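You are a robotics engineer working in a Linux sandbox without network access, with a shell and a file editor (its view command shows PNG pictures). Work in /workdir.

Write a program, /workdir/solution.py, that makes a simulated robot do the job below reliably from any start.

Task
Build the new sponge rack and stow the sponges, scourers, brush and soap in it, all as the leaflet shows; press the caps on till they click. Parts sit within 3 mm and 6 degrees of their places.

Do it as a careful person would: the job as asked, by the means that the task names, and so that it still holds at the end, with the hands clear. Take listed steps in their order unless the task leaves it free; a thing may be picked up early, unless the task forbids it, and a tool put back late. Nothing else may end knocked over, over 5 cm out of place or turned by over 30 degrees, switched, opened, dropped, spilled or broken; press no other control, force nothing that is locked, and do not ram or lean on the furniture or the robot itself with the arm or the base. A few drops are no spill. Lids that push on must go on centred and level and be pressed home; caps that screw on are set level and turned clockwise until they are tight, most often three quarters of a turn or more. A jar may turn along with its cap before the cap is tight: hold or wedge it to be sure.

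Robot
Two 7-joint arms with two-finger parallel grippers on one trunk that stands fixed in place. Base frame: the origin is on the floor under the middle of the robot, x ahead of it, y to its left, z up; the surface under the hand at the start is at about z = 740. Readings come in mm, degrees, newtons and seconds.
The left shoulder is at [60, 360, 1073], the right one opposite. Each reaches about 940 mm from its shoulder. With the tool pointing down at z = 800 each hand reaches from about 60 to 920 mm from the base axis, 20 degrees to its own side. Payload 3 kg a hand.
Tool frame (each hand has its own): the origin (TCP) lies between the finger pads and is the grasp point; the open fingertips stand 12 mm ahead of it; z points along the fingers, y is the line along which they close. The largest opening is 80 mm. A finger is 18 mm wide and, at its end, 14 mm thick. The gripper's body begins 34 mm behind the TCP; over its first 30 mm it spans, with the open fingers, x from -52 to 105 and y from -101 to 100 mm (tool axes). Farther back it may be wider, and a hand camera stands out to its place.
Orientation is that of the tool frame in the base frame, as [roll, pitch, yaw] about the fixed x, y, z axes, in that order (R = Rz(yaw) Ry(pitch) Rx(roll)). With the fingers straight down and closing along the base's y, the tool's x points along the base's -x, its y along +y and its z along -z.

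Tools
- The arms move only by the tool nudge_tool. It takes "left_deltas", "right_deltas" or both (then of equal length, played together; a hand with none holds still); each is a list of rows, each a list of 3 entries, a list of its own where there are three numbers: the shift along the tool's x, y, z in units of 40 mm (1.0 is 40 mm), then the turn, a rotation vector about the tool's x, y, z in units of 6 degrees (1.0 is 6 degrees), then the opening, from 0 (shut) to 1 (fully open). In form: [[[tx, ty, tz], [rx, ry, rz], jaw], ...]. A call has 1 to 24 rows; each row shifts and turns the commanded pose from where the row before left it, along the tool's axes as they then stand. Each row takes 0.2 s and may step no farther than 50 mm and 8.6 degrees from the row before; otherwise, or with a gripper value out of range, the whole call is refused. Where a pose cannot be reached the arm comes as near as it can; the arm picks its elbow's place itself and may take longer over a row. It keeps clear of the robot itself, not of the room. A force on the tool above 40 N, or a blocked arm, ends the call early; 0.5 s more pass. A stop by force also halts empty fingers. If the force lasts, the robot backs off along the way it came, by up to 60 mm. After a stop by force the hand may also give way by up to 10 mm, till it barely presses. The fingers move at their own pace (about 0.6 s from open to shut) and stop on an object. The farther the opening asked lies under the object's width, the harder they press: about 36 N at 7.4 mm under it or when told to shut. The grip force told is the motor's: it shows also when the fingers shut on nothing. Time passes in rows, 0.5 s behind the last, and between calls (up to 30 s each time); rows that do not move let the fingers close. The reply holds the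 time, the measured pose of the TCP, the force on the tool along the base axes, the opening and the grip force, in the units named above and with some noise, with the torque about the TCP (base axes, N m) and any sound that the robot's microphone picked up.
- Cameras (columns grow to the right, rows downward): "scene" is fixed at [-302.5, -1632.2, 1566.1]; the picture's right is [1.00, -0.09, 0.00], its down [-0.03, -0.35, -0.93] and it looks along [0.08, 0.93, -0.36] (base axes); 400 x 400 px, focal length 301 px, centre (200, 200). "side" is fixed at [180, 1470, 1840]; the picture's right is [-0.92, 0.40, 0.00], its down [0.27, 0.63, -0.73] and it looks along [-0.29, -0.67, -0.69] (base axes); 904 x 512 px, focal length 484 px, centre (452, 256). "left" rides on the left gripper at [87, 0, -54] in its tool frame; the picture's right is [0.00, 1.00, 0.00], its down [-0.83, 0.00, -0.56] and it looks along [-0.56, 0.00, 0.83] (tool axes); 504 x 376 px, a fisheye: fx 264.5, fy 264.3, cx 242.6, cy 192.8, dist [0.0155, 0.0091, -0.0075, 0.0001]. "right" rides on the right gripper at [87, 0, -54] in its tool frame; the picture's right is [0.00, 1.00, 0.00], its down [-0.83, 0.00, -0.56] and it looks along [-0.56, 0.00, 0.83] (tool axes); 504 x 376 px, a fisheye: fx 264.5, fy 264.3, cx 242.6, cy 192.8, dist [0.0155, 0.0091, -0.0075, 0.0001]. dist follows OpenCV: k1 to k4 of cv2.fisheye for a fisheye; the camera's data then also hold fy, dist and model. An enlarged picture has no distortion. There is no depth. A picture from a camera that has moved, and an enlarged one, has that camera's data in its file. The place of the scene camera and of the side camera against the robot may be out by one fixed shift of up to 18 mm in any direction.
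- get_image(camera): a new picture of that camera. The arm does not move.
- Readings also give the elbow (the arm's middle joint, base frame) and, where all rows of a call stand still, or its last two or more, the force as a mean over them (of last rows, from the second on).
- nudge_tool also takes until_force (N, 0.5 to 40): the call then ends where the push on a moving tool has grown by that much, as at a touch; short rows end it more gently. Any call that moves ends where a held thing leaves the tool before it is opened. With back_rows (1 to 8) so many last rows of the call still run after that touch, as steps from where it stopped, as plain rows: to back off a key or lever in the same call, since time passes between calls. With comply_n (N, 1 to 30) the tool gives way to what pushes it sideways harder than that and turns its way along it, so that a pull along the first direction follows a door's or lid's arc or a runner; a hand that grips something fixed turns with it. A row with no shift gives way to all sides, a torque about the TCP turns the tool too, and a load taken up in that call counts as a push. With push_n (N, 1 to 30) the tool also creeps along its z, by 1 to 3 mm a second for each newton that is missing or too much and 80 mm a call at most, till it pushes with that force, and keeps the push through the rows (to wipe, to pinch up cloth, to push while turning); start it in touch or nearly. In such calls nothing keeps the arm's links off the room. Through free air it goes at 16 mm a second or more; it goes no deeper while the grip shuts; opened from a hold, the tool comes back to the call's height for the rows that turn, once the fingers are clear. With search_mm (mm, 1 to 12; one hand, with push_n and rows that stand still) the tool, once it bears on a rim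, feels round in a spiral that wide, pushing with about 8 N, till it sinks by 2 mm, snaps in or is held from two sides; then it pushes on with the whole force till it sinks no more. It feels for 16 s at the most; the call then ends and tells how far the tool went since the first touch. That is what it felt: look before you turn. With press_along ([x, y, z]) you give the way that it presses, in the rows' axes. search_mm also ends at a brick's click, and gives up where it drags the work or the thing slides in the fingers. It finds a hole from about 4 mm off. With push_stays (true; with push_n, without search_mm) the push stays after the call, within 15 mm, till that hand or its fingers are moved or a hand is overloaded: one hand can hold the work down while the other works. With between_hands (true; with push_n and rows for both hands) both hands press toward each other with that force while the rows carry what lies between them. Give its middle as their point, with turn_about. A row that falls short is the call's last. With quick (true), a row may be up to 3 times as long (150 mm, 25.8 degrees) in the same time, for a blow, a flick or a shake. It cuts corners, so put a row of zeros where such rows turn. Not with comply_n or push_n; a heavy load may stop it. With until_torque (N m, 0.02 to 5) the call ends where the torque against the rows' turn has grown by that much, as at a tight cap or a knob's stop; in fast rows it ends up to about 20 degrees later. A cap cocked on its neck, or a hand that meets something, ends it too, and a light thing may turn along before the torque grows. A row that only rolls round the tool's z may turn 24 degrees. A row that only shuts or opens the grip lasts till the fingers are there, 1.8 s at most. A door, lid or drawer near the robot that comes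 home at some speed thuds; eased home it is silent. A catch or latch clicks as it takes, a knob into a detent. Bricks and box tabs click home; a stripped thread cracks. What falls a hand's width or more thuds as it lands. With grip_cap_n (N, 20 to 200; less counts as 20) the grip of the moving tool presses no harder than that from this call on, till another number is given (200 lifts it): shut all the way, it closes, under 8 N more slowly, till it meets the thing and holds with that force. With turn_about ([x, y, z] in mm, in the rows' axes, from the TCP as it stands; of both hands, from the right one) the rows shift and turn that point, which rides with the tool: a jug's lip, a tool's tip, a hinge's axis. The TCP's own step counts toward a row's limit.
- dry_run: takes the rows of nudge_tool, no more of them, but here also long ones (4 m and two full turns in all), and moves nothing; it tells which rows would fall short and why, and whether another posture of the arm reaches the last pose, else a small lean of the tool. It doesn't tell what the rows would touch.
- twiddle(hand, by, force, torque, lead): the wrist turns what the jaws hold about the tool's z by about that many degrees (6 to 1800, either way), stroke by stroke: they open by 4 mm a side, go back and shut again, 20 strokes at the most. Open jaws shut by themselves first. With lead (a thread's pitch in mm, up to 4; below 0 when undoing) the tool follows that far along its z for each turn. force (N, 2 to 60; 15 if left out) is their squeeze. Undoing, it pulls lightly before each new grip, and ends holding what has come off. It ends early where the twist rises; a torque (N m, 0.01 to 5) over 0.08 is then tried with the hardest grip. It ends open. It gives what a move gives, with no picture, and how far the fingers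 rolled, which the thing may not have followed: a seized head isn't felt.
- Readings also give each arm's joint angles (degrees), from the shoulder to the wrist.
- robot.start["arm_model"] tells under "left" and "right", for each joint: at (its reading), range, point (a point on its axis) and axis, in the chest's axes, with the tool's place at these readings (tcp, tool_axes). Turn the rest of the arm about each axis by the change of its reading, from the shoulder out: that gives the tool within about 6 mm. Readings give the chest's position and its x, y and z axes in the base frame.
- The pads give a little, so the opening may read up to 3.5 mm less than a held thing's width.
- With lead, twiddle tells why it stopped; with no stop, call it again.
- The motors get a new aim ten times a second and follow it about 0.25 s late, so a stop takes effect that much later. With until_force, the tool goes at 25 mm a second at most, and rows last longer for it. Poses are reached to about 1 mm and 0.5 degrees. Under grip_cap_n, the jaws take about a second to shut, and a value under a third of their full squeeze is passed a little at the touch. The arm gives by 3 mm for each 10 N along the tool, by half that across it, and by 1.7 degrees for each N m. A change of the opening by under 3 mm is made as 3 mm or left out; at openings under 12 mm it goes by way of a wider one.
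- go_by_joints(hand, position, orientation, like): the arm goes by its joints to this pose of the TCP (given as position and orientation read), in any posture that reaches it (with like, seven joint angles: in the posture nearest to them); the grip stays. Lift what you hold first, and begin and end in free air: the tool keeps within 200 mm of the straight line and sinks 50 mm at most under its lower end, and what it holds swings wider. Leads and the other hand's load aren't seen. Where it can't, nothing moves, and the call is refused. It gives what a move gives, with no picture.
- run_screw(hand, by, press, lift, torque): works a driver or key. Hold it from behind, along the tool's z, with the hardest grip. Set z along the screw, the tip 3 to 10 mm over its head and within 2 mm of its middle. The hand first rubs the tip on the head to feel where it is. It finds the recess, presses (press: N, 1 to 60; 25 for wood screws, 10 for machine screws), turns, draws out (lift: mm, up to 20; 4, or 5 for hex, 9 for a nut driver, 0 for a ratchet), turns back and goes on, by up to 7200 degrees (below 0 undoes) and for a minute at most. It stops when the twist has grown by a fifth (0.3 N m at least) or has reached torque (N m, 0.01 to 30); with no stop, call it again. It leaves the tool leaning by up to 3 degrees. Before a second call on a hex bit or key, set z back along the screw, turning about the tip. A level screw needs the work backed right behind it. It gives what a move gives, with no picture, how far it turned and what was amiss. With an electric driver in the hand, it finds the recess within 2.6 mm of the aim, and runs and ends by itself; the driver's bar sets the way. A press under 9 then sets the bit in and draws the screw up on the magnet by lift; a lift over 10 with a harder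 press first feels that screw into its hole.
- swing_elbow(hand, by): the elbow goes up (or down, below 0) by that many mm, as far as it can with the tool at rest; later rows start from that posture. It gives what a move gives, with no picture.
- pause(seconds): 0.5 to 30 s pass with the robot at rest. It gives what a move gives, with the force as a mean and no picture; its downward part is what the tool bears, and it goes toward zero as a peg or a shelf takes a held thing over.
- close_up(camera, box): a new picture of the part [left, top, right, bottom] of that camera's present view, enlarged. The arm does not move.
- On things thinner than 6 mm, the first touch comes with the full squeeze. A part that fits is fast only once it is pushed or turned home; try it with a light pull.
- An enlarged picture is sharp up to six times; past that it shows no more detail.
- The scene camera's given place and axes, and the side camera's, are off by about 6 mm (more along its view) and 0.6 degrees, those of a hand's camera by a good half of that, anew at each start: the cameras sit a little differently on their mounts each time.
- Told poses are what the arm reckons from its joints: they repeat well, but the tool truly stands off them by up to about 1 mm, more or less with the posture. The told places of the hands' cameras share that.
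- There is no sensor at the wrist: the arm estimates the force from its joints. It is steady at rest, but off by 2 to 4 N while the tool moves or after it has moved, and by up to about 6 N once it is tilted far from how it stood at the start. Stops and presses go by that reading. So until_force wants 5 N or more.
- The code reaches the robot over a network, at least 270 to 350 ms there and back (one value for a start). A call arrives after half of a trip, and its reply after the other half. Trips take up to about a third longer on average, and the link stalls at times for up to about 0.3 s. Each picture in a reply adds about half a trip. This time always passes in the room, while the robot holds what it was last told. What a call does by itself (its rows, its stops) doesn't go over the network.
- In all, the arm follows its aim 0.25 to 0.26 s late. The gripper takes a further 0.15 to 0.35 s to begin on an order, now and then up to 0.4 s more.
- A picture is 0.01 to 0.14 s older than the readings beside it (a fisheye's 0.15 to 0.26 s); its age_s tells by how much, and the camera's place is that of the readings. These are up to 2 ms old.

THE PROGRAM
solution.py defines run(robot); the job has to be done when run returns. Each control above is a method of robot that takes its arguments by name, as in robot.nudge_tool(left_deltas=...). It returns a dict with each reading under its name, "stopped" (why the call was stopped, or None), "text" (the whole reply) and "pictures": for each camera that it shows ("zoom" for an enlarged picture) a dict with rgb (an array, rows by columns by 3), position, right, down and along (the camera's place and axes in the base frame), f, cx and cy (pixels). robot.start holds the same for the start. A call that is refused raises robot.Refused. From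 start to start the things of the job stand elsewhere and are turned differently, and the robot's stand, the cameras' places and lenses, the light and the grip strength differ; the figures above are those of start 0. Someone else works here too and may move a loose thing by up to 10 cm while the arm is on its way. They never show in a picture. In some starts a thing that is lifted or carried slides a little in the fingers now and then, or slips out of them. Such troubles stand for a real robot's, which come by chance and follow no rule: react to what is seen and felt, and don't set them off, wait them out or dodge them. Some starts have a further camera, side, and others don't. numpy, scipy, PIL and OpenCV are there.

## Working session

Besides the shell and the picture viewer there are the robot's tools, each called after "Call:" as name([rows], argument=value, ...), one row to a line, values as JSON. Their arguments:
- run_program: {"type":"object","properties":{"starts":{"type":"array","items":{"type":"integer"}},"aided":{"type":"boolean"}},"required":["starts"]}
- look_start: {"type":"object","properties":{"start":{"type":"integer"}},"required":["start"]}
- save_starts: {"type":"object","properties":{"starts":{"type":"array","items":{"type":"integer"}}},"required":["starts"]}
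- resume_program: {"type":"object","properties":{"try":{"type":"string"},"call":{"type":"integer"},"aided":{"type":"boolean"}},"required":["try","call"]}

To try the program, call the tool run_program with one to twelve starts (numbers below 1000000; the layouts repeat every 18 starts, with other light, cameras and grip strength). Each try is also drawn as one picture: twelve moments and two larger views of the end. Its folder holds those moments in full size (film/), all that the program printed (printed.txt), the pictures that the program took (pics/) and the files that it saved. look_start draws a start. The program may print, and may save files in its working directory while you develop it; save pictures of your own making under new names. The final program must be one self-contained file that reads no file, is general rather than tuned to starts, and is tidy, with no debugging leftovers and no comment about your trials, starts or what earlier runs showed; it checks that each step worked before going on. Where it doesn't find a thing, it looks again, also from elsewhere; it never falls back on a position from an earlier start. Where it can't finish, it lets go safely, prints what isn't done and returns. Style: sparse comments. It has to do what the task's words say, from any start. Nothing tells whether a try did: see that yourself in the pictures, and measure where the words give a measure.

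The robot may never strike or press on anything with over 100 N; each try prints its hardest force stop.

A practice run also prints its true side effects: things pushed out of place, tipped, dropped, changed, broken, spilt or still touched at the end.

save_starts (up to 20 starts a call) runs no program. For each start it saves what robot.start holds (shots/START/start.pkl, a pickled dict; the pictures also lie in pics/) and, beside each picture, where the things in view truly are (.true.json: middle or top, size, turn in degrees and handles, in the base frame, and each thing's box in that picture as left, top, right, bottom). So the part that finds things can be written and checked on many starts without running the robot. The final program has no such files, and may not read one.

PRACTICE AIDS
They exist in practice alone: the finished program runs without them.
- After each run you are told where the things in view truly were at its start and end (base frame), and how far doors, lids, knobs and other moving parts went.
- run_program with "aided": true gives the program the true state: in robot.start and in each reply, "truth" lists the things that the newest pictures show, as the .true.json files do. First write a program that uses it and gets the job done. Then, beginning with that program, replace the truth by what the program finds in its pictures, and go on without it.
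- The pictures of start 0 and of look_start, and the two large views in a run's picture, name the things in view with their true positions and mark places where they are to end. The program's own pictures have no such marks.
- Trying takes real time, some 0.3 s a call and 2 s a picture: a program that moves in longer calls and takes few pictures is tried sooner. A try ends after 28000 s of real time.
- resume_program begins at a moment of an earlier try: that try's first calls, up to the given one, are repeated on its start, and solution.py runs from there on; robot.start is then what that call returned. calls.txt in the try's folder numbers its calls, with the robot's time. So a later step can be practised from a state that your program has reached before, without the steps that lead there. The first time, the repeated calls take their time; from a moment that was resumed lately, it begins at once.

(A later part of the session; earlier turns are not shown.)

Call:
run_program(starts=[108,109,110,111,112,113,114,115], aided=false)

```text
start 108: the program ran to its end; ended at 2525 s after 1086 calls; force stops 0; side effects: none; picture: runs/031_start108/film.png
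truly, at the start (base frame, mm): rack base middle [569.0, 144.0, 753.0], turned -86.0 degrees; drip pan middle [357.0, 83.0, 758.0], turned 89.0 degrees; sponge basket middle [481.0, 395.0, 765.0], turned -3.0 degrees; brush basket middle [458.0, 589.0, 764.0], turned -164.0 degrees; short post middle [456.0, 195.0, 786.0], turned -90.0 degrees; tall post middle [456.0, 255.0, 804.0], turned -90.0 degrees; short post middle [456.0, 105.0, 786.0], turned -90.0 degrees; tall post middle [456.0, 45.0, 804.0], turned -90.0 degrees; yellow dish sponge middle [450.0, -100.0, 764.0], turned -87.0 degrees; green dish sponge middle [540.0, -220.0, 764.0], turned -92.0 degrees; red dish sponge middle [450.0, -220.0, 762.0], turned -88.0 degrees; blue dish sponge middle [540.0, -100.0, 761.0], turned -93.0 degrees; soap dispenser middle [688.0, -190.0, 791.0], turned 93.0 degrees; pot brush middle [326.0, -251.0, 773.0], turned 157.0 degrees; wire scourer middle [622.0, -66.0, 767.0], turned -147.0 degrees; wire scourer middle [715.0, -111.0, 757.0], turned -147.0 degrees
truly, at the end (base frame, mm): rack base middle [569.0, 144.0, 753.0], turned -86.0 degrees; drip pan middle [569.0, 145.0, 755.0], turned -86.0 degrees; sponge basket middle [569.0, 144.0, 786.0], turned -86.0 degrees; brush basket middle [569.0, 144.0, 884.0], turned -86.0 degrees; short post middle [560.0, 278.0, 783.0], turned -85.0 degrees; tall post middle [560.0, 278.0, 855.0], turned -89.0 degrees; short post middle [578.0, 10.0, 783.0], turned -85.0 degrees; tall post middle [578.0, 10.0, 855.0], turned -87.0 degrees; yellow dish sponge middle [564.0, 201.0, 788.0], turned -86.0 degrees; green dish sponge middle [565.0, 200.0, 816.0], turned -86.0 degrees; red dish sponge middle [573.0, 86.0, 786.0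], turned -86.0 degrees; blue dish sponge middle [572.0, 86.0, 809.0], turned -87.0 degrees; soap dispenser middle [563.0, 230.0, 923.0], turned -87.0 degrees; pot brush middle [568.0, 172.0, 900.0], turned 119.0 degrees; wire scourer middle [571.0, 113.0, 889.0], turned -136.0 degrees; wire scourer middle [575.0, 58.0, 889.0], turned -86.0 degrees
The rack is built and filled.

start 109: the program ran to its end; ended at 2809 s after 1165 calls; force stops 0; side effects: none; picture: runs/031_start109/film.png
truly, at the start (base frame, mm): rack base middle [525.0, 100.0, 753.0], turned -90.0 degrees; drip pan middle [331.0, 99.0, 758.0], turned -90.0 degrees; sponge basket middle [446.0, 371.0, 765.0], turned 7.0 degrees; brush basket middle [422.0, 541.0, 765.0], turned 169.0 degrees; short post middle [405.0, 143.0, 786.0], turned -90.0 degrees; tall post middle [406.0, 203.0, 804.0], turned -90.0 degrees; short post middle [405.0, 53.0, 786.0], turned -90.0 degrees; tall post middle [405.0, -7.0, 804.0], turned -90.0 degrees; yellow dish sponge middle [400.0, -150.0, 764.0], turned -87.0 degrees; green dish sponge middle [490.0, -270.0, 764.0], turned -92.0 degrees; red dish sponge middle [410.0, -316.0, 762.0], turned -101.0 degrees; blue dish sponge middle [490.0, -150.0, 761.0], turned -93.0 degrees; soap dispenser middle [639.0, -189.0, 791.0], turned 172.0 degrees; pot brush middle [276.0, -269.0, 773.0], turned -90.0 degrees; wire scourer middle [607.0, -122.0, 767.0], turned -176.0 degrees; wire scourer middle [674.0, -278.0, 757.0], turned -97.0 degrees
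truly, at the end (base frame, mm): rack base middle [525.0, 100.0, 753.0], turned -90.0 degrees; drip pan middle [525.0, 101.0, 755.0], turned 90.0 degrees; sponge basket middle [525.0, 100.0, 786.0], turned 90.0 degrees; brush basket middle [525.0, 100.0, 884.0], turned 90.0 degrees; short post middle [525.0, 234.0, 783.0], turned -91.0 degrees; tall post middle [525.0, 234.0, 855.0], turned -92.0 degrees; short post middle [525.0, -33.0, 783.0], turned -91.0 degrees; tall post middle [525.0, -34.0, 855.0], turned -89.0 degrees; yellow dish sponge middle [525.0, 157.0, 788.0], turned -90.0 degrees; green dish sponge middle [525.0, 157.0, 816.0], turned -90.0 degrees; red dish sponge middle [526.0, 42.0, 786.0], turned -90.0 degrees; blue dish sponge middle [525.0, 43.0, 809.0], turned -90.0 degrees; soap dispenser middle [525.0, 188.0, 923.0], turned -90.0 degrees; pot brush middle [526.0, 130.0, 900.0], turned -129.0 degrees; wire scourer middle [525.0, 71.0, 889.0], turned 178.0 degrees; wire scourer middle [527.0, 14.0, 889.0], turned -90.0 degrees
the left arm stands badly for carrying the drip pan; trying again
the cap does not go down into its place; trying again
The rack is built and filled.

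start 110: the program ran to its end; ended at 2780 s after 1222 calls; force stops 0; side effects: none; picture: runs/031_start110/film.png
truly, at the start (base frame, mm): rack base middle [576.0, 143.0, 753.0], turned -92.0 degrees; drip pan middle [382.0, 150.0, 758.0], turned -90.0 degrees; sponge basket middle [479.0, 429.0, 765.0], turned 167.0 degrees; brush basket middle [507.0, 592.0, 764.0], turned 2.0 degrees; short post middle [456.0, 195.0, 786.0], turned -90.0 degrees; tall post middle [456.0, 255.0, 804.0], turned -90.0 degrees; short post middle [456.0, 105.0, 786.0], turned -90.0 degrees; tall post middle [456.0, 45.0, 804.0], turned -90.0 degrees; yellow dish sponge middle [450.0, -100.0, 764.0], turned -87.0 degrees; green dish sponge middle [518.0, -205.0, 764.0], turned 33.0 degrees; red dish sponge middle [347.0, -153.0, 762.0], turned -172.0 degrees; blue dish sponge middle [540.0, -100.0, 761.0], turned -93.0 degrees; soap dispenser middle [705.0, -202.0, 791.0], turned -19.0 degrees; pot brush middle [323.0, -266.0, 773.0], turned 117.0 degrees; wire scourer middle [636.0, -84.0, 767.0], turned 89.0 degrees; wire scourer middle [625.0, -234.0, 767.0], turned 125.0 degrees
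truly, at the end (base frame, mm): rack base middle [576.0, 143.0, 753.0], turned -92.0 degrees; drip pan middle [577.0, 143.0, 755.0], turned -92.0 degrees; sponge basket middle [576.0, 143.0, 786.0], turned 88.0 degrees; brush basket middle [577.0, 143.0, 884.0], turned 88.0 degrees; short post middle [581.0, 277.0, 783.0], turned -94.0 degrees; tall post middle [582.0, 277.0, 855.0], turned -98.0 degrees; short post middle [571.0, 9.0, 783.0], turned -84.0 degrees; tall post middle [571.0, 9.0, 855.0], turned -87.0 degrees; yellow dish sponge middle [577.0, 199.0, 788.0], turned -92.0 degrees; green dish sponge middle [578.0, 202.0, 816.0], turned 88.0 degrees; red dish sponge middle [574.0, 84.0, 786.0], turned 88.0 degrees; blue dish sponge middle [574.0, 86.0, 809.0], turned -92.0 degrees; soap dispenser middle [581.0, 229.0, 923.0], turned -94.0 degrees; pot brush middle [578.0, 170.0, 900.0], turned 79.0 degrees; wire scourer middle [575.0, 112.0, 889.0], turned 100.0 degrees; wire scourer middle [572.0, 55.0, 889.0], turned 177.0 degrees
the left arm stands badly for carrying the drip pan; trying again
the brush basket does not go down into its place; trying again
the cap does not go down into its place; trying again
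The rack is built and filled.

start 111: the program ran to its end; ended at 5201 s after 2472 calls; force stops 0; side effects: caddy brush on the floor; picture: runs/031_start111/film.png
truly, at the start (base frame, mm): rack base middle [573.0, 261.0, 753.0], turned -92.0 degrees; drip pan middle [378.0, 254.0, 758.0], turned -89.0 degrees; sponge basket middle [531.0, 512.0, 765.0], turned -8.0 degrees; brush basket middle [530.0, 676.0, 765.0], turned 169.0 degrees; short post middle [451.0, 301.0, 786.0], turned -89.0 degrees; tall post middle [450.0, 361.0, 804.0], turned -89.0 degrees; short post middle [453.0, 211.0, 786.0], turned -89.0 degrees; tall post middle [454.0, 151.0, 804.0], turned -89.0 degrees; yellow dish sponge middle [452.0, 9.0, 764.0], turned -89.0 degrees; green dish sponge middle [537.0, -114.0, 764.0], turned -94.0 degrees; red dish sponge middle [448.0, -194.0, 759.0], turned -3.0 degrees; blue dish sponge middle [542.0, 6.0, 761.0], turned -95.0 degrees; soap dispenser middle [623.0, -148.0, 801.0], turned -92.0 degrees; pot brush middle [325.0, -110.0, 773.0], turned 36.0 degrees; wire scourer middle [655.0, 17.0, 767.0], turned 98.0 degrees; wire scourer middle [613.0, -84.0, 767.0], turned 76.0 degrees
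truly, at the end (base frame, mm): rack base middle [573.0, 261.0, 753.0], turned -92.0 degrees; drip pan middle [573.0, 260.0, 755.0], turned -92.0 degrees; sponge basket middle [573.0, 262.0, 786.0], turned -92.0 degrees; brush basket middle [572.0, 261.0, 884.0], turned 88.0 degrees; short post middle [578.0, 395.0, 783.0], turned -89.0 degrees; tall post middle [578.0, 395.0, 855.0], turned -92.0 degrees; short post middle [568.0, 128.0, 783.0], turned -87.0 degrees; tall post middle [568.0, 128.0, 855.0], turned -89.0 degrees; yellow dish sponge middle [574.0, 320.0, 788.0], turned -92.0 degrees; green dish sponge middle [575.0, 319.0, 816.0], turned -93.0 degrees; red dish sponge middle [570.0, 204.0, 786.0], turned -92.0 degrees; blue dish sponge middle [570.0, 203.0, 809.0], turned -93.0 degrees; soap dispenser middle [575.0, 348.0, 923.0], turned -97.0 degrees; pot brush middle [304.0, -141.0, 28.0], turned -51.0 degrees; wire scourer middle [571.0, 233.0, 889.0], turned 32.0 degrees; wire scourer middle [569.0, 176.0, 889.0], turned 87.0 degrees
the left arm was stopped: stopped in row 11 (left hand): the held thing left the tool; the commanded pose is now the measured one; trying again
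the left arm was stopped: stopped in row 6 (left hand): the held thing left the tool; the commanded pose is now the measured one; trying again
the brush is not to be found; trying again
the brush is not to be found; trying again
the brush is not to be found; trying again
the brush is not to be found; trying again
Cannot go on: the brush will not go into its place
Not done: the brush is not in the rack

start 112: the program ran to its end; ended at 2519 s after 1059 calls; force stops 0; side effects: none; picture: runs/031_start112/film.png
truly, at the start (base frame, mm): rack base middle [573.0, 90.0, 753.0], turned -89.0 degrees; drip pan middle [352.0, 171.0, 758.0], turned -80.0 degrees; sponge basket middle [495.0, 354.0, 765.0], turned 3.0 degrees; brush basket middle [513.0, 541.0, 765.0], turned -1.0 degrees; short post middle [457.0, 154.0, 786.0], turned -87.0 degrees; tall post middle [454.0, 214.0, 804.0], turned -87.0 degrees; short post middle [462.0, 64.0, 786.0], turned -87.0 degrees; tall post middle [466.0, 4.0, 804.0], turned -87.0 degrees; yellow dish sponge middle [450.0, -150.0, 764.0], turned -87.0 degrees; green dish sponge middle [560.0, -307.0, 764.0], turned -27.0 degrees; red dish sponge middle [450.0, -270.0, 762.0], turned -88.0 degrees; blue dish sponge middle [669.0, -351.0, 759.0], turned -78.0 degrees; soap dispenser middle [618.0, -210.0, 801.0], turned 156.0 degrees; pot brush middle [368.0, -197.0, 778.0], turned 89.0 degrees; wire scourer middle [627.0, -125.0, 767.0], turned -90.0 degrees; wire scourer middle [718.0, -208.0, 757.0], turned -20.0 degrees
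truly, at the end (base frame, mm): rack base middle [573.0, 90.0, 753.0], turned -89.0 degrees; drip pan middle [573.0, 90.0, 755.0], turned 91.0 degrees; sponge basket middle [573.0, 91.0, 786.0], turned 91.0 degrees; brush basket middle [573.0, 90.0, 884.0], turned -89.0 degrees; short post middle [570.0, 224.0, 783.0], turned -81.0 degrees; tall post middle [570.0, 224.0, 855.0], turned -85.0 degrees; short post middle [575.0, -44.0, 783.0], turned -82.0 degrees; tall post middle [575.0, -44.0, 855.0], turned -87.0 degrees; yellow dish sponge middle [571.0, 147.0, 788.0], turned -88.0 degrees; green dish sponge middle [572.0, 148.0, 816.0], turned -89.0 degrees; red dish sponge middle [574.0, 32.0, 786.0], turned -89.0 degrees; blue dish sponge middle [574.0, 33.0, 809.0], turned -89.0 degrees; soap dispenser middle [570.0, 179.0, 923.0], turned -88.0 degrees; pot brush middle [570.0, 120.0, 900.0], turned 89.0 degrees; wire scourer middle [573.0, 61.0, 889.0], turned -115.0 degrees; wire scourer middle [575.0, 5.0, 889.0], turned 1.0 degrees
The rack is built and filled.

start 113: the program ran to its end; ended at 2701 s after 1108 calls; force stops 1, the hardest at 40 N; side effects: none; picture: runs/031_start113/film.png
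truly, at the start (base frame, mm): rack base middle [558.0, 147.0, 753.0], turned -91.0 degrees; drip pan middle [382.0, 150.0, 758.0], turned -90.0 degrees; sponge basket middle [486.0, 400.0, 765.0], turned 3.0 degrees; brush basket middle [521.0, 589.0, 765.0], turned 38.0 degrees; short post middle [456.0, 195.0, 786.0], turned -90.0 degrees; tall post middle [456.0, 255.0, 804.0], turned -90.0 degrees; short post middle [456.0, 105.0, 786.0], turned -90.0 degrees; tall post middle [456.0, 45.0, 804.0], turned -90.0 degrees; yellow dish sponge middle [450.0, -100.0, 764.0], turned -87.0 degrees; green dish sponge middle [545.0, -253.0, 764.0], turned 102.0 degrees; red dish sponge middle [440.0, -312.0, 759.0], turned 83.0 degrees; blue dish sponge middle [544.0, -117.0, 761.0], turned -58.0 degrees; soap dispenser middle [627.0, -250.0, 801.0], turned -90.0 degrees; pot brush middle [440.0, -221.0, 778.0], turned 45.0 degrees; wire scourer middle [657.0, -57.0, 767.0], turned 97.0 degrees; wire scourer middle [720.0, -169.0, 757.0], turned 146.0 degrees
truly, at the end (base frame, mm): rack base middle [558.0, 147.0, 753.0], turned -91.0 degrees; drip pan middle [560.0, 146.0, 755.0], turned 89.0 degrees; sponge basket middle [558.0, 147.0, 786.0], turned 89.0 degrees; brush basket middle [558.0, 147.0, 884.0], turned 89.0 degrees; short post middle [561.0, 281.0, 783.0], turned -88.0 degrees; tall post middle [561.0, 281.0, 855.0], turned -91.0 degrees; short post middle [556.0, 13.0, 783.0], turned -86.0 degrees; tall post middle [556.0, 13.0, 855.0], turned -92.0 degrees; yellow dish sponge middle [560.0, 205.0, 788.0], turned -91.0 degrees; green dish sponge middle [559.0, 205.0, 816.0], turned 89.0 degrees; red dish sponge middle [558.0, 87.0, 786.0], turned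 89.0 degrees; blue dish sponge middle [557.0, 88.0, 809.0], turned -91.0 degrees; soap dispenser middle [561.0, 234.0, 923.0], turned -88.0 degrees; pot brush middle [558.0, 175.0, 900.0], turned 40.0 degrees; wire scourer middle [558.0, 118.0, 889.0], turned 172.0 degrees; wire scourer middle [557.0, 61.0, 889.0], turned 149.0 degrees
the left arm stands badly for carrying the drip pan; trying again
the left arm stands badly for carrying the drip pan; trying again
The rack is built and filled.

start 114: the program ran to its end; ended at 2853 s after 1184 calls; force stops 0; side effects: none; picture: runs/031_start114/film.png
truly, at the start (base frame, mm): rack base middle [523.0, 110.0, 753.0], turned -89.0 degrees; drip pan middle [327.0, 67.0, 758.0], turned -92.0 degrees; sponge basket middle [445.0, 355.0, 765.0], turned 3.0 degrees; brush basket middle [502.0, 543.0, 765.0], turned -28.0 degrees; short post middle [402.0, 154.0, 786.0], turned -87.0 degrees; tall post middle [399.0, 214.0, 804.0], turned -87.0 degrees; short post middle [406.0, 64.0, 786.0], turned -87.0 degrees; tall post middle [408.0, 5.0, 804.0], turned -87.0 degrees; yellow dish sponge middle [400.0, -150.0, 764.0], turned -87.0 degrees; green dish sponge middle [484.0, -323.0, 764.0], turned -115.0 degrees; red dish sponge middle [400.0, -270.0, 762.0], turned -88.0 degrees; blue dish sponge middle [490.0, -150.0, 761.0], turned -93.0 degrees; soap dispenser middle [668.0, -168.0, 791.0], turned 49.0 degrees; pot brush middle [271.0, -306.0, 772.0], turned 170.0 degrees; wire scourer middle [584.0, -156.0, 767.0], turned -54.0 degrees; wire scourer middle [663.0, -259.0, 757.0], turned -38.0 degrees
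truly, at the end (base frame, mm): rack base middle [523.0, 110.0, 753.0], turned -89.0 degrees; drip pan middle [523.0, 110.0, 755.0], turned -89.0 degrees; sponge basket middle [523.0, 110.0, 786.0], turned 91.0 degrees; brush basket middle [524.0, 110.0, 884.0], turned -89.0 degrees; short post middle [520.0, 244.0, 783.0], turned -79.0 degrees; tall post middle [521.0, 244.0, 855.0], turned -86.0 degrees; short post middle [526.0, -24.0, 783.0], turned -86.0 degrees; tall post middle [526.0, -24.0, 855.0], turned -86.0 degrees; yellow dish sponge middle [521.0, 168.0, 788.0], turned -89.0 degrees; green dish sponge middle [521.0, 167.0, 816.0], turned -89.0 degrees; red dish sponge middle [524.0, 53.0, 786.0], turned -89.0 degrees; blue dish sponge middle [524.0, 52.0, 809.0], turned -89.0 degrees; soap dispenser middle [521.0, 198.0, 923.0], turned -90.0 degrees; pot brush middle [523.0, 140.0, 900.0], turned 137.0 degrees; wire scourer middle [525.0, 81.0, 889.0], turned 2.0 degrees; wire scourer middle [526.0, 24.0, 889.0], turned 1.0 degrees
the red sponge is no longer where it was; trying again
The rack is built and filled.

start 115: the program ran to its end; ended at 2480 s after 1063 calls; force stops 0; side effects: none; picture: runs/031_start115/film.png
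truly, at the start (base frame, mm): rack base middle [575.0, 150.0, 753.0], turned -90.0 degrees; drip pan middle [373.0, 137.0, 758.0], turned -89.0 degrees; sponge basket middle [501.0, 374.0, 765.0], turned -2.0 degrees; brush basket middle [513.0, 595.0, 764.0], turned -39.0 degrees; short post middle [446.0, 183.0, 786.0], turned -89.0 degrees; tall post middle [445.0, 243.0, 804.0], turned -89.0 degrees; short post middle [447.0, 93.0, 786.0], turned -89.0 degrees; tall post middle [448.0, 33.0, 804.0], turned -89.0 degrees; yellow dish sponge middle [450.0, -100.0, 764.0], turned -87.0 degrees; green dish sponge middle [553.0, -305.0, 762.0], turned 84.0 degrees; red dish sponge middle [450.0, -220.0, 762.0], turned -88.0 degrees; blue dish sponge middle [554.0, -153.0, 761.0], turned 90.0 degrees; soap dispenser middle [698.0, -139.0, 791.0], turned -139.0 degrees; pot brush middle [358.0, -218.0, 778.0], turned 101.0 degrees; wire scourer middle [718.0, -253.0, 757.0], turned 133.0 degrees; wire scourer middle [627.0, -160.0, 767.0], turned -90.0 degrees
truly, at the end (base frame, mm): rack base middle [575.0, 150.0, 753.0], turned -90.0 degrees; drip pan middle [575.0, 151.0, 755.0], turned -90.0 degrees; sponge basket middle [575.0, 150.0, 786.0], turned -90.0 degrees; brush basket middle [575.0, 151.0, 884.0], turned -90.0 degrees; short post middle [575.0, 284.0, 783.0], turned -85.0 degrees; tall post middle [575.0, 285.0, 855.0], turned -91.0 degrees; short post middle [575.0, 16.0, 783.0], turned -88.0 degrees; tall post middle [575.0, 17.0, 855.0], turned -90.0 degrees; yellow dish sponge middle [575.0, 207.0, 788.0], turned -90.0 degrees; green dish sponge middle [575.0, 210.0, 816.0], turned 90.0 degrees; red dish sponge middle [575.0, 91.0, 786.0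], turned -90.0 degrees; blue dish sponge middle [575.0, 91.0, 809.0], turned 90.0 degrees; soap dispenser middle [576.0, 237.0, 923.0], turned -90.0 degrees; pot brush middle [575.0, 179.0, 900.0], turned 70.0 degrees; wire scourer middle [575.0, 64.0, 889.0], turned 164.0 degrees; wire scourer middle [575.0, 121.0, 889.0], turned -29.0 degrees
the fingers do not get down to the red sponge; trying again
The rack is built and filled.
```

```bash
cd /workdir; ls; ls runs | tail -20; wc -l src/*.py solution.py; cat runs/031_start111/printed.txt
```

```text
M0L.npy
base_x.py
build.py
dev.py
err.py
ex
fin.py
gd.py
ge.py
ge2.py
ge3.py
j.sh
lg.sh
mc.py
mcv.py
mem.log
mf.py
mf2.py
mfv.py
mont.py
moves.py
p.py
p2.py
pics
rect.py
res.py
runs
sh.py
shares.py
shots
sim.py
sits.py
slides.py
solution.py
src
src_old
start0
sub.py
t1.py
t10.py
t11.py
t12.py
t13.py
t14.py
t15.py
t16.py
t17.py
t18.py
t2.py
t20.py
t21.py
t22.py
t23.py
t24.py
t25.py
t26.py
t27.py
t28.py
t29.py
t3.py
t30.py
t31.py
t32.py
t33.py
t34.py
t35.py
t36.py
t37.py
t38.py
t39.py
t4.py
t40.py
t41.py
t42.py
t43.py
t44.py
t45.py
t46.py
t5.py
t6.py
t7.py
t8.py
t9.py
tm.py
tr.py
v
029_start102
029_start103
029_start104
029_start105
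029_start106
029_start107
030_start104
030_start67
030_start68
030_start69
030_start70
030_start71
031_start108
031_start109
031_start110
031_start111
031_start112
031_start113
031_start114
031_start115
   115 src/a_geom.py
   399 src/b_vision.py
   177 src/c_parts.py
   279 src/d_arm.py
   388 src/e_scene.py
   273 src/f_job.py
   373 src/g_job.py
     8 src/z_run.py
  2012 solution.py
  4024 total
the left arm was stopped: stopped in row 11 (left hand): the held thing left the tool; the commanded pose is now the measured one; trying again
the left arm was stopped: stopped in row 6 (left hand): the held thing left the tool; the commanded pose is now the measured one; trying again
the brush is not to be found; trying again
the brush is not to be found; trying again
the brush is not to be found; trying again
the brush is not to be found; trying again
Cannot go on: the brush will not go into its place
Not done: the brush is not in the rack
```

View /workdir/runs/031_start111/film.png

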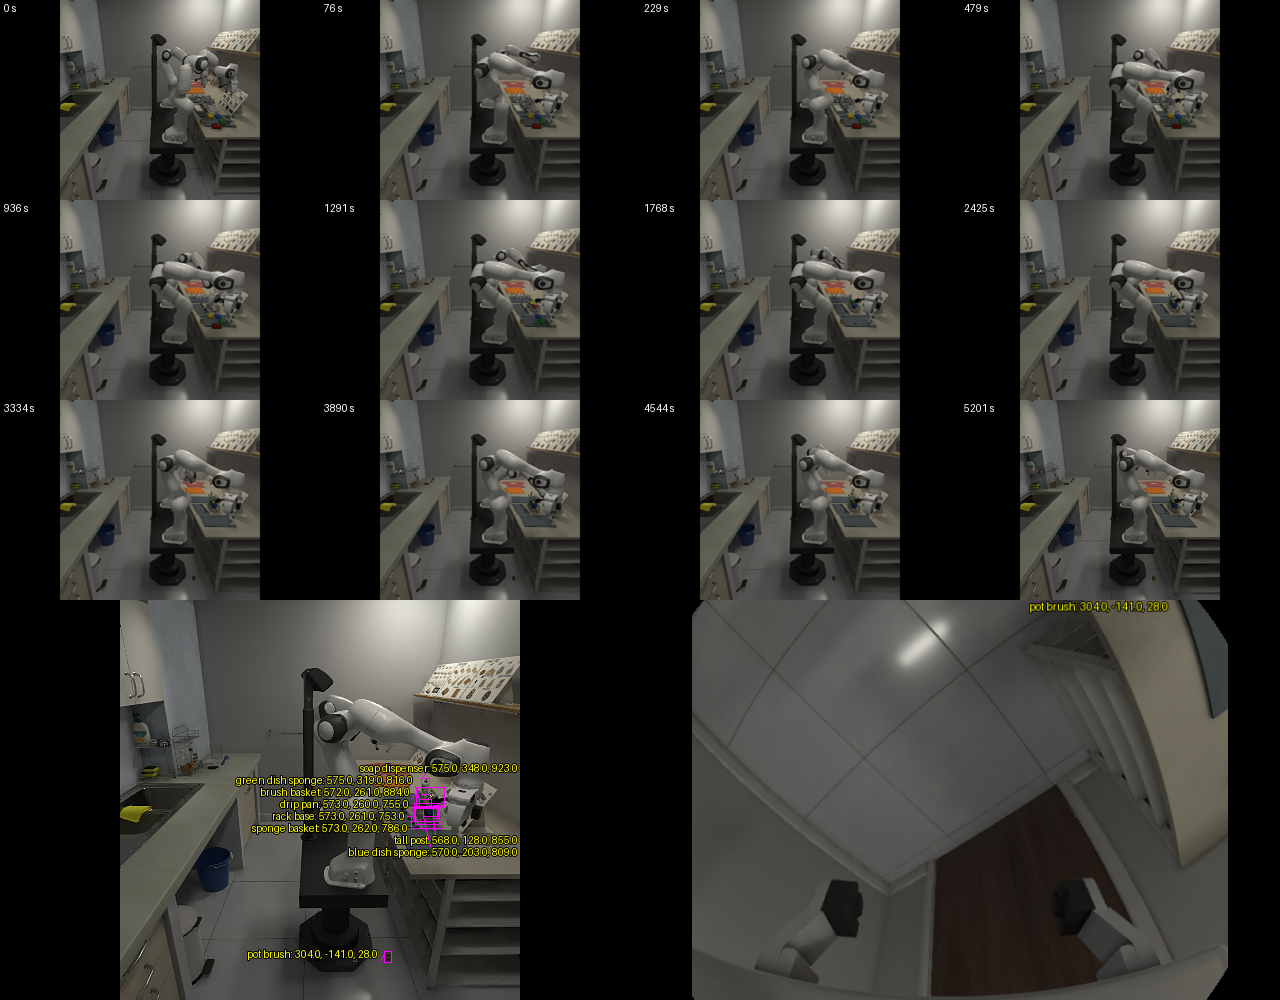

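```bash
cd /workdir; ls runs/031_start111; grep -n -i "left the tool" runs/031_start111/calls.txt | cut -c1-400; wc -l runs/031_start111/calls.txt; head -5 runs/031_start111/calls.txt | cut -c1-300
```

```text
calls.txt
film
film.png
pics
printed.txt
solution.py
2472 runs/031_start111/calls.txt
1 5.6 s nudge_tool
2 7.4 s nudge_tool
3 10.4 s nudge_tool
4 12.5 s nudge_tool
5 12.9 s close_up
```

```bash
cd /workdir; cat src/g_job.py src/z_run.py
```

```text
# ---------------------------------------------------------------- the job

@dataclass
class Hold:
    """A thing in a hand: where it came from, and what the gripper read on taking it."""
    thing: Thing
    way: Way
    origin: np.ndarray
    width: float
    squeeze: float


class Job(Scene):
    def __init__(self, robot):
        super().__init__(robot)
        self.steps = leaflet_steps(self.base)
        self.slots = sum(self.steps, [])
        self.hold = None
        self.clicked = set()
        self.clearings = 6

    def options(self, things, slot, arm):
        """How to get on with the slot, best first, as (thing to move, its way or None, whether that ends in the slot)."""
        goals = alike(slot.kind, slot.allowance @ slot.goal)
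        planners = {thing: Planner(self, thing, arm) for thing in things}
        for thing in things:
            yield thing, planners[thing].way(goals, slot.depth), True
        for thing in things:
            yield thing, planners[thing].detour(goals, slot.depth), False
        for thing in things:
            near = [t for t in self.loose() if t is not thing
                    and min(norm((t.centre - at)[:2]) for at in (thing.centre, goals[0][:3, 3])) < NEAR + t.kind.size]
            near.sort(key=lambda t: (t.kind in POSTS, norm(t.centre - thing.centre) - 2 * t.centre[2]))
            stuck = not planners[thing].can_pick()
            for hindrances in [[t] for t in near] + [near]:
                if hindrances is near:
                    yield thing, planners[thing].shove(goals, slot.depth), False
                planner = Planner(self, thing, arm, self.space(thing, *hindrances))
                freed = planner.can_pick() if stuck else planner.way(goals, slot.depth)
                if freed or hindrances is near and planner.shove(goals, slot.depth):
                    for other in hindrances:
                        yield other, Planner(self, other, arm).aside(thing.centre, goals[0][:3, 3]), False
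        for thing in things:
            planner = Planner(self, thing, arm, daring=2.0)
            yield thing, planner.way(goals, slot.depth), True
            yield thing, planner.detour(goals, slot.depth), False

    def plan(self, things, slot, arm):
        for thing, way, final in self.options(things, slot, arm):
            if way:
                way.final = final
                return thing, way
        return None, None

    def prepare(self, things, slot):
        """Chooses what to move and how, by fresh measurements. Gives the thing, its way and close views of it."""
        self.glance(things[0].centre, slot.goal[:3, 3])
        arm, views = self.active, {}
        while True:
            thing, way = self.plan(things, slot, arm)
            if thing in views:
                return thing, way, views[thing]
            thing = thing or next((t for t in things if t not in views), None)
            if not thing:
                raise Impasse(f'no hand can bring the {slot.kind.name} to its place')
            arm = way.arm if way else self.nearest(thing.centre)
            for parent in () if views else slot.parents:
                if not self.measure(parent.thing, arm) and slot is self.slots[0]:
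                    self.search(self.base)
            views[thing] = self.locate(thing, arm)

    def confirm(self, thing, views, reach):
        pose, share = self.refine(thing, views, reach)
        if share < thing.kind.good * 0.6:
            raise Trouble(f'the {thing.kind.name} is no longer where it was')
        thing.pose = pose

    def descend(self, arm, goal, opening):
        """Comes to the goal from above all loose things, feeling its way down."""
        high = overhead(goal)
        if self.space().room(high, arm.width) < 10:
            arm.grip(opening)
        self.travel(arm, high)
        arm.grip(opening)
        if not arm.feel(goal, 8, 5) and gap(arm.pose, goal)[0] > 5:
            arm.go(high)
            raise Trouble(f'the {arm.side} hand met something on its way down')

    def pick(self, thing, way, views):
        arm, kind = way.arm, thing.kind
        above = np.clip(34 - apply(inverse(way.grip), kind.hull)[:, 2].min(), LIFT, 70)
        thing.attempts.append((arm, thing.pose @ way.grip))
        self.use(arm)
        self.descend(arm, backed(thing.pose @ way.grip, above), way.opening)
        if not Planner(self, thing, arm).carries(way, thing.pose @ way.grip, way.goal @ way.grip, arm.joints):
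            raise Trouble(f'the {arm.side} arm stands badly for carrying the {kind.name}')
        view = arm.look(thing.outline())
        self.confirm(thing, [view], 2.0)
        self.confirm(thing, views + [view], 3.0)
        tool = thing.pose @ way.grip
        arm.go(backed(tool, above))
        arm.feel(tool, stride=4)
        if gap(arm.pose, tool)[0] > (2.5 if arm.reply['stopped'] else 3.5):
            raise Trouble(f'the fingers do not get down to the {kind.name}')
        pose, share = fit(kind.shape, thing.pose, [arm.look(thing.outline())], shift(*thing.centre),
                          [1.5, 1.5, 0.3, 0, 0, 1], 5, max(kind.rough, 0.8), 0.2)
        off = apply(inverse(arm.pose) @ pose @ way.grip, 3 * Z) - 3 * Z
        if share < kind.good * 0.4 or norm(off) > 4:
            raise Trouble(f'the {kind.name} is not between the fingers')
        shut = way.width - (19 if kind.soft else 12)
        arm.grip(shut, 20)
        if not max(way.width - (28 if kind.soft else 4), 1) < arm.width < way.width + 3 or arm.squeeze < 1:
            arm.grip(way.opening)
            raise Trouble(f'the fingers have no proper hold of the {kind.name}')
        way.grip = way.grip @ shift(-off[0], 0, -off[2])
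        self.hold, thing.placed = Hold(thing, way, arm.pose @ inverse(way.grip), arm.width, arm.squeeze), False
        lifted = raised(arm.aim, LIFT)
        arm.follow([raised(arm.aim, 4)], 2)
        arm.grip(shut, 20 if kind.soft else 200)
        arm.go(lifted, stride=8)

    def shove(self, thing, way):
        arm = way.arm
        self.use(arm)
        self.descend(arm, thing.pose @ way.grip, 0)
        arm.feel(way.goal @ way.grip, 10, 4)
        thing.pose = shift(*(arm.pose - thing.pose @ way.grip)[:2, 3]) @ thing.pose
        arm.go(raised(arm.aim, 50), stride=8)
        arm.grip(OPEN)

    def holding(self):
        arm = self.hold.way.arm
        return arm.width > 0.5 * self.hold.width and arm.squeeze > 0.25 * self.hold.squeeze

    def check_grip(self, touched=False):
        """Looks how the thing hangs in the hand: it may have slid down, or swung in the fingers."""
        thing, way = self.hold.thing, self.hold.way
        arm, kind = way.arm, thing.kind
        if not self.holding():
            raise Trouble(f'the {kind.name} has slipped out')
        thing.pose = before = arm.pose @ inverse(way.grip)
        view = arm.look(thing.outline(), 20)
        shape = kind.shape.squeezed(way.grip[:3, 1], arm.width / way.width) if kind.soft else kind.shape
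        centre = arm.pose @ swing(Z, unit(arm.pose[2, :3] * [1, 0, 1]))

        def tried(drop, lean, sliding, swinging):
            guess = about(centre, shift(z=-drop) @ turn(Y, lean)) @ before
            spread = [kind.soft or angle(view.eye - thing.centre, Z) < 35, 0.3, sliding, 0.5, swinging, 0.5]
            pose, share = fit(shape, guess, [view], centre, spread, 2.5, max(kind.rough, 0.6), 0.15)
            return share * (1 - 0.006 * drop) / (1.15 if drop or lean else 1), pose

        drops = np.arange(0, np.clip(thing.outline()[:, 2].max() - arm.pose[2, 3] + 6, 4, 30), 3)
        swung, slim = kind.turn_for(3), kind in POSTS    # a post's lean hardly shows, and only a touch causes one
        found = [tried(drop, 0, 1, 0 if slim else swung / 3) for drop in drops]
        if slim and touched:
            found += [tried(0, k * swung / 2, 0, 1) for k in range(-4, 5)]
        elif swung and not slim and (touched or max(share for share, _ in found) < kind.good):
            found += [tried(drop, k * swung, 1, swung / 2) for drop in drops[:3] for k in (-2, -1, 1, 2)]
        share, pose = max(found, key=lambda option: option[0])
        if share < 0.15:
            raise Trouble(f'the {kind.name} does not hang in the hand as it should')
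        if norm(apply(pose, kind.hull) - apply(before, kind.hull)).max() > 1.5 + 2 * kind.rough:
            thing.pose, way.grip = pose, inverse(pose) @ arm.pose

    def carry(self, arm, goal, space, load):
        """Takes a load to the goal, low over the table for as much of the way as is clear."""
        level = frame(arm.aim[:3, :3], [*goal[:2, 3], arm.aim[2, 3]])
        low = list(itertools.takewhile(lambda pose: space.room(pose, arm.width, load) > 20, sweep(arm.aim, level, arm.shoulder)))
        joints = space.trace(arm, arm.joints, low) if low and goal[2, 3] > level[2, 3] + 40 else None
        route = joints is not None and space.route(arm, low[-1], joints, goal, arm.width, load)
        if route:
            arm.go(*low, *route[0])
        else:
            self.travel(arm, goal, space, load)

    def place(self, thing, way):
        arm, kind, depth = way.arm, thing.kind, way.depth
        space = self.space(thing)
        self.check_grip()
        self.carry(arm, raised(way.goal @ way.grip, depth + HOVER), space, (kind, way.grip))
        arm.heard = ''
        for aside in np.zeros(3), *ring(1.3 if depth else 2, 0, 4)[:4]:
            self.check_grip(aside.any())
            tool = shift(*aside) @ way.goal @ way.grip
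            if space.room(tool, way.parting) < -3:
                raise Trouble(f'the {kind.name} has slid too far in the fingers')
            arm.go(raised(tool, depth + HOVER - 5))
            if self.lower(arm, tool, depth) or not self.holding():
                thing.pose = arm.pose @ inverse(way.grip)
                return self.release(arm, way.parting)
            arm.go(raised(tool, depth + HOVER), stride=8)
        raise Trouble(f'the {kind.name} does not go down into its place')

    def lower(self, arm, tool, depth):
        """Feels the held thing down into place, past light touches; tells whether it got there."""
        if arm.feel(raised(tool, depth + 6), stride=4):
            goal = arm.aim @ inverse(arm.pose) @ raised(tool, -2 if depth else -0.5)
            for force in (8, 12, 12) if depth > 15 else (7,):
                before = arm.pose[2, 3]
                if arm.feel(goal, force, 2.5) or (arm.pose - tool)[2, 3] < 3 or arm.pose[2, 3] > before - 1:
                    break
        return (arm.pose - tool)[2, 3] < np.clip(0.6 * depth, 7.5 if self.hold.thing.kind.ball else 4.5, 10) and arm.width < self.hold.width + 2

    def release(self, arm, opening):
        arm.grip(opening)
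        self.hold = None
        arm.feel(backed(arm.aim, 20), 10, 5)
        arm.go(backed(arm.aim, 45))
        arm.grip(OPEN)

    def press(self, cap):
        """Presses a cap home with the shut fingertips, until it clicks."""
        top = apply(cap.pose, (0, 0, CAP.high[2] + 12))
        space = self.space(cap)
        tools = [(arm, tool_down(top, yaw)) for arm in (self.active, self.other(self.active)) for yaw in range(-180, 180, 15)]
        tools.sort(key=lambda option: gap(option[0].aim, option[1])[1] + 500 * (option[0] is not self.active))
        arm, tool = next(((arm, tool) for arm, tool in tools if space.room(tool, 0) > 8
                          and space.route(arm, arm.aim, arm.joints, raised(tool, 30), OPEN)
                          and arm.posture(raised(tool, -25)) is not None), (None, None))
        if not arm:
            raise Trouble('no hand can press the cap')
        self.use(arm)
        self.travel(arm, raised(tool, 30))
        arm.grip(0)
        arm.heard = ''
        arm.go(raised(tool, 6), stride=8)
        for force in 18, 28, 35:
            arm.feel(raised(tool, -28), force, 1.5)
            arm.go(raised(tool, 6), stride=8)
            if clicks(arm.heard):
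                self.clicked.add(cap)
                break
        arm.go(raised(tool, 45))
        arm.grip(OPEN)

    def put_back(self):
        """Sets the held thing down where it came from, or else where the hand is."""
        thing, way = self.hold.thing, self.hold.way
        with suppress(Trouble):
            self.travel(way.arm, raised(self.hold.origin @ way.grip, LIFT), self.space(thing), (thing.kind, way.grip))
        lowest = apply(way.arm.pose @ inverse(way.grip), thing.kind.hull)[:, 2].min()
        way.arm.feel(raised(way.arm.aim, max(TABLE, apply(self.hold.origin, thing.kind.hull)[:, 2].min()) - lowest), stride=3)
        thing.pose = way.arm.pose @ inverse(way.grip)
        self.release(way.arm, way.opening)

    def recover(self):
        """After a mishap: brings back what the hand holds, or finds what fell, and gets the hand clear."""
        hold, arm = self.hold, self.active
        if hold and self.holding():
            return self.put_back()
        if hold:
            self.hold, hold.thing.pose = None, arm.pose @ inverse(hold.way.grip)
            self.doubt()
        if self.space().room(arm.aim, OPEN) < 10:
            if arm.squeeze > 1 and arm.width > 1:
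                arm.grip(arm.width + 8)
            arm.go(backed(arm.aim, 45), stride=8)
        if arm.jaw < OPEN:
            arm.grip(OPEN)
        if hold:
            self.search(hold.thing)

    def doubt(self):
        """Has the things looked at again that lie on top in the rack."""
        placed = [slot for slot in self.slots if slot.done]
        for slot in placed:
            above = [other.thing for other in placed if other.height > slot.height]
            spots = [slot.thing.centre * [1, 1, 0] + thing.centre * Z for thing in above]
            slot.done = any(thing.holds(spot) or slot.thing.holds(thing.centre * [1, 1, 0] + slot.thing.centre * Z)
                            for thing, spot in zip(above, spots))

    def sits(self, slot, leeway=3.0):
        aside, high, turned = miss(slot.kind, slot.thing.pose, slot.goal)
        slack = max(leeway / 3, 1.5 if slot.kind is CAP else 0.92 if slot.guided else 0.85)
        return norm(aside) < max(leeway, 4 * slot.guided) and high < (5 if slot.kind.soft else 3.8) * slack and turned < 6 * slack

    def make_room(self):
        """Moves a thing away that the finished rack would keep the hands from; tells whether there was one."""
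        rack = apply(self.base.pose, box(np.arange(-145, 146, 5), np.linspace(-48, 48, 13), np.arange(30, 181, 10)))
        for thing in self.loose():
            if thing.kind not in POSTS and norm(rack - thing.centre).min() < 130 and not thing.kind.airy:
                space = Space([self.space(*self.loose()).points, rack])
                if not Planner(self, thing, self.active, space, -1.5).can_pick():
                    views = self.locate(thing)
                    way = Planner(self, thing, self.active).aside(*apply(self.base.pose, box((-PITCH, 0, PITCH), (0,), (0,))))
                    if way:
                        self.pick(thing, way, views)
                        self.place(thing, way)
                        return True
        return False

    def advance(self, slot):
        """Takes a step nearer to having the slot filled, or finds that it is."""
        if slot.thing and slot.thing.placed:
            self.locate(slot.thing, self.active)
            if self.sits(slot, slot.leeway) or slot.thing in self.clicked:
                slot.thing.placed = True
                if slot.kind is CAP and slot.thing not in self.clicked:
                    self.press(slot.thing)
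                slot.done, slot.efforts, slot.true = True, max(slot.efforts, 4), self.sits(slot)
                return
            aside = miss(slot.kind, slot.thing.pose, slot.goal)[0]
            slot.allowance = shift(*-0.35 * aside * (norm(aside) < 6 and not slot.depth))
        slot.tries += 1
        things = [slot.thing] if slot.thing else [t for t in self.stock if t.kind is slot.kind and all(s.thing is not t for s in self.slots)]
        for thing in things:
            if thing.pose is None:
                self.search(thing)
        things.sort(key=lambda t: t.centre[1] * np.sign(self.base.centre[1] - slot.goal[1, 3]) * (-1) ** (slot.tries // 3))
        thing, way, views = self.prepare(things, slot)
        if not way.width:
            return self.shove(thing, way)
        self.pick(thing, way, views)
        if thing in things:
            slot.thing = thing
        self.place(thing, way)
        thing.placed, thing.attempts = way.final, []
        slot.efforts += way.final
        if way.final and clicks(way.arm.heard):
            self.clicked.add(thing)

    def finish(self):
        for attempt in range(3):
            try:
                self.take_stock()
                break
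            except Trouble as trouble:
                if attempt == 2:
                    raise
                print(f'{trouble}; looking again')
                self.rearrange(self.active, self.active.aim)
        self.work()
        self.doubt()
        self.work()

    def leave(self):
        """Puts down what a hand still holds and takes both hands away."""
        with suppress(Trouble):
            self.recover()
        for arm in sorted(self.arms, key=lambda arm: arm is not self.active):
            self.park(arm)

    def report(self):
        faults = [f'the {slot.kind.name} is not in the rack' if not slot.done else
                  'a cap has not clicked' if slot.kind is CAP and slot.thing not in self.clicked else
                  None if slot.true else f'the {slot.kind.name} sits off its place' for slot in self.slots]
        print('Not done: ' + '; '.join(filter(None, faults)) if any(faults) else 'The rack is built and filled.')

    def work(self):
        """Goes through the leaflet's steps; a slot that gives trouble waits for the others of its step."""
        mishaps = dict.fromkeys(self.slots, 0)
        while not all(slot.done for slot in self.slots):
            step = next(step for step in self.steps if not all(slot.done for slot in step))
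            slot = min((slot for slot in step if not slot.done), key=lambda slot: (mishaps[slot] // Impasse.weight, not slot.thing, mishaps[slot]))
            if slot.tries + mishaps[slot] > 22:
                raise Trouble(f'the {slot.kind.name} will not go into its place')
            try:
                self.recover()
                if step is self.steps[1] and self.clearings:
                    self.clearings -= 1
                    self.clearings *= self.make_room()
                else:
                    self.advance(slot)
            except Trouble as trouble:
                print(f'{trouble}; trying again')
                mishaps[slot] += trouble.weight
                slot.efforts += trouble.weight * bool(slot.thing and slot.thing.placed)


def clicks(sounds):
    return 'snap' in sounds or 'click' in sounds


def run(robot):
    job = Job(robot)
    for stage in job.finish, job.leave:
        try:
            stage()
        except Exception as reason:
            print(f'Cannot go on: {reason}')
    job.report()
```

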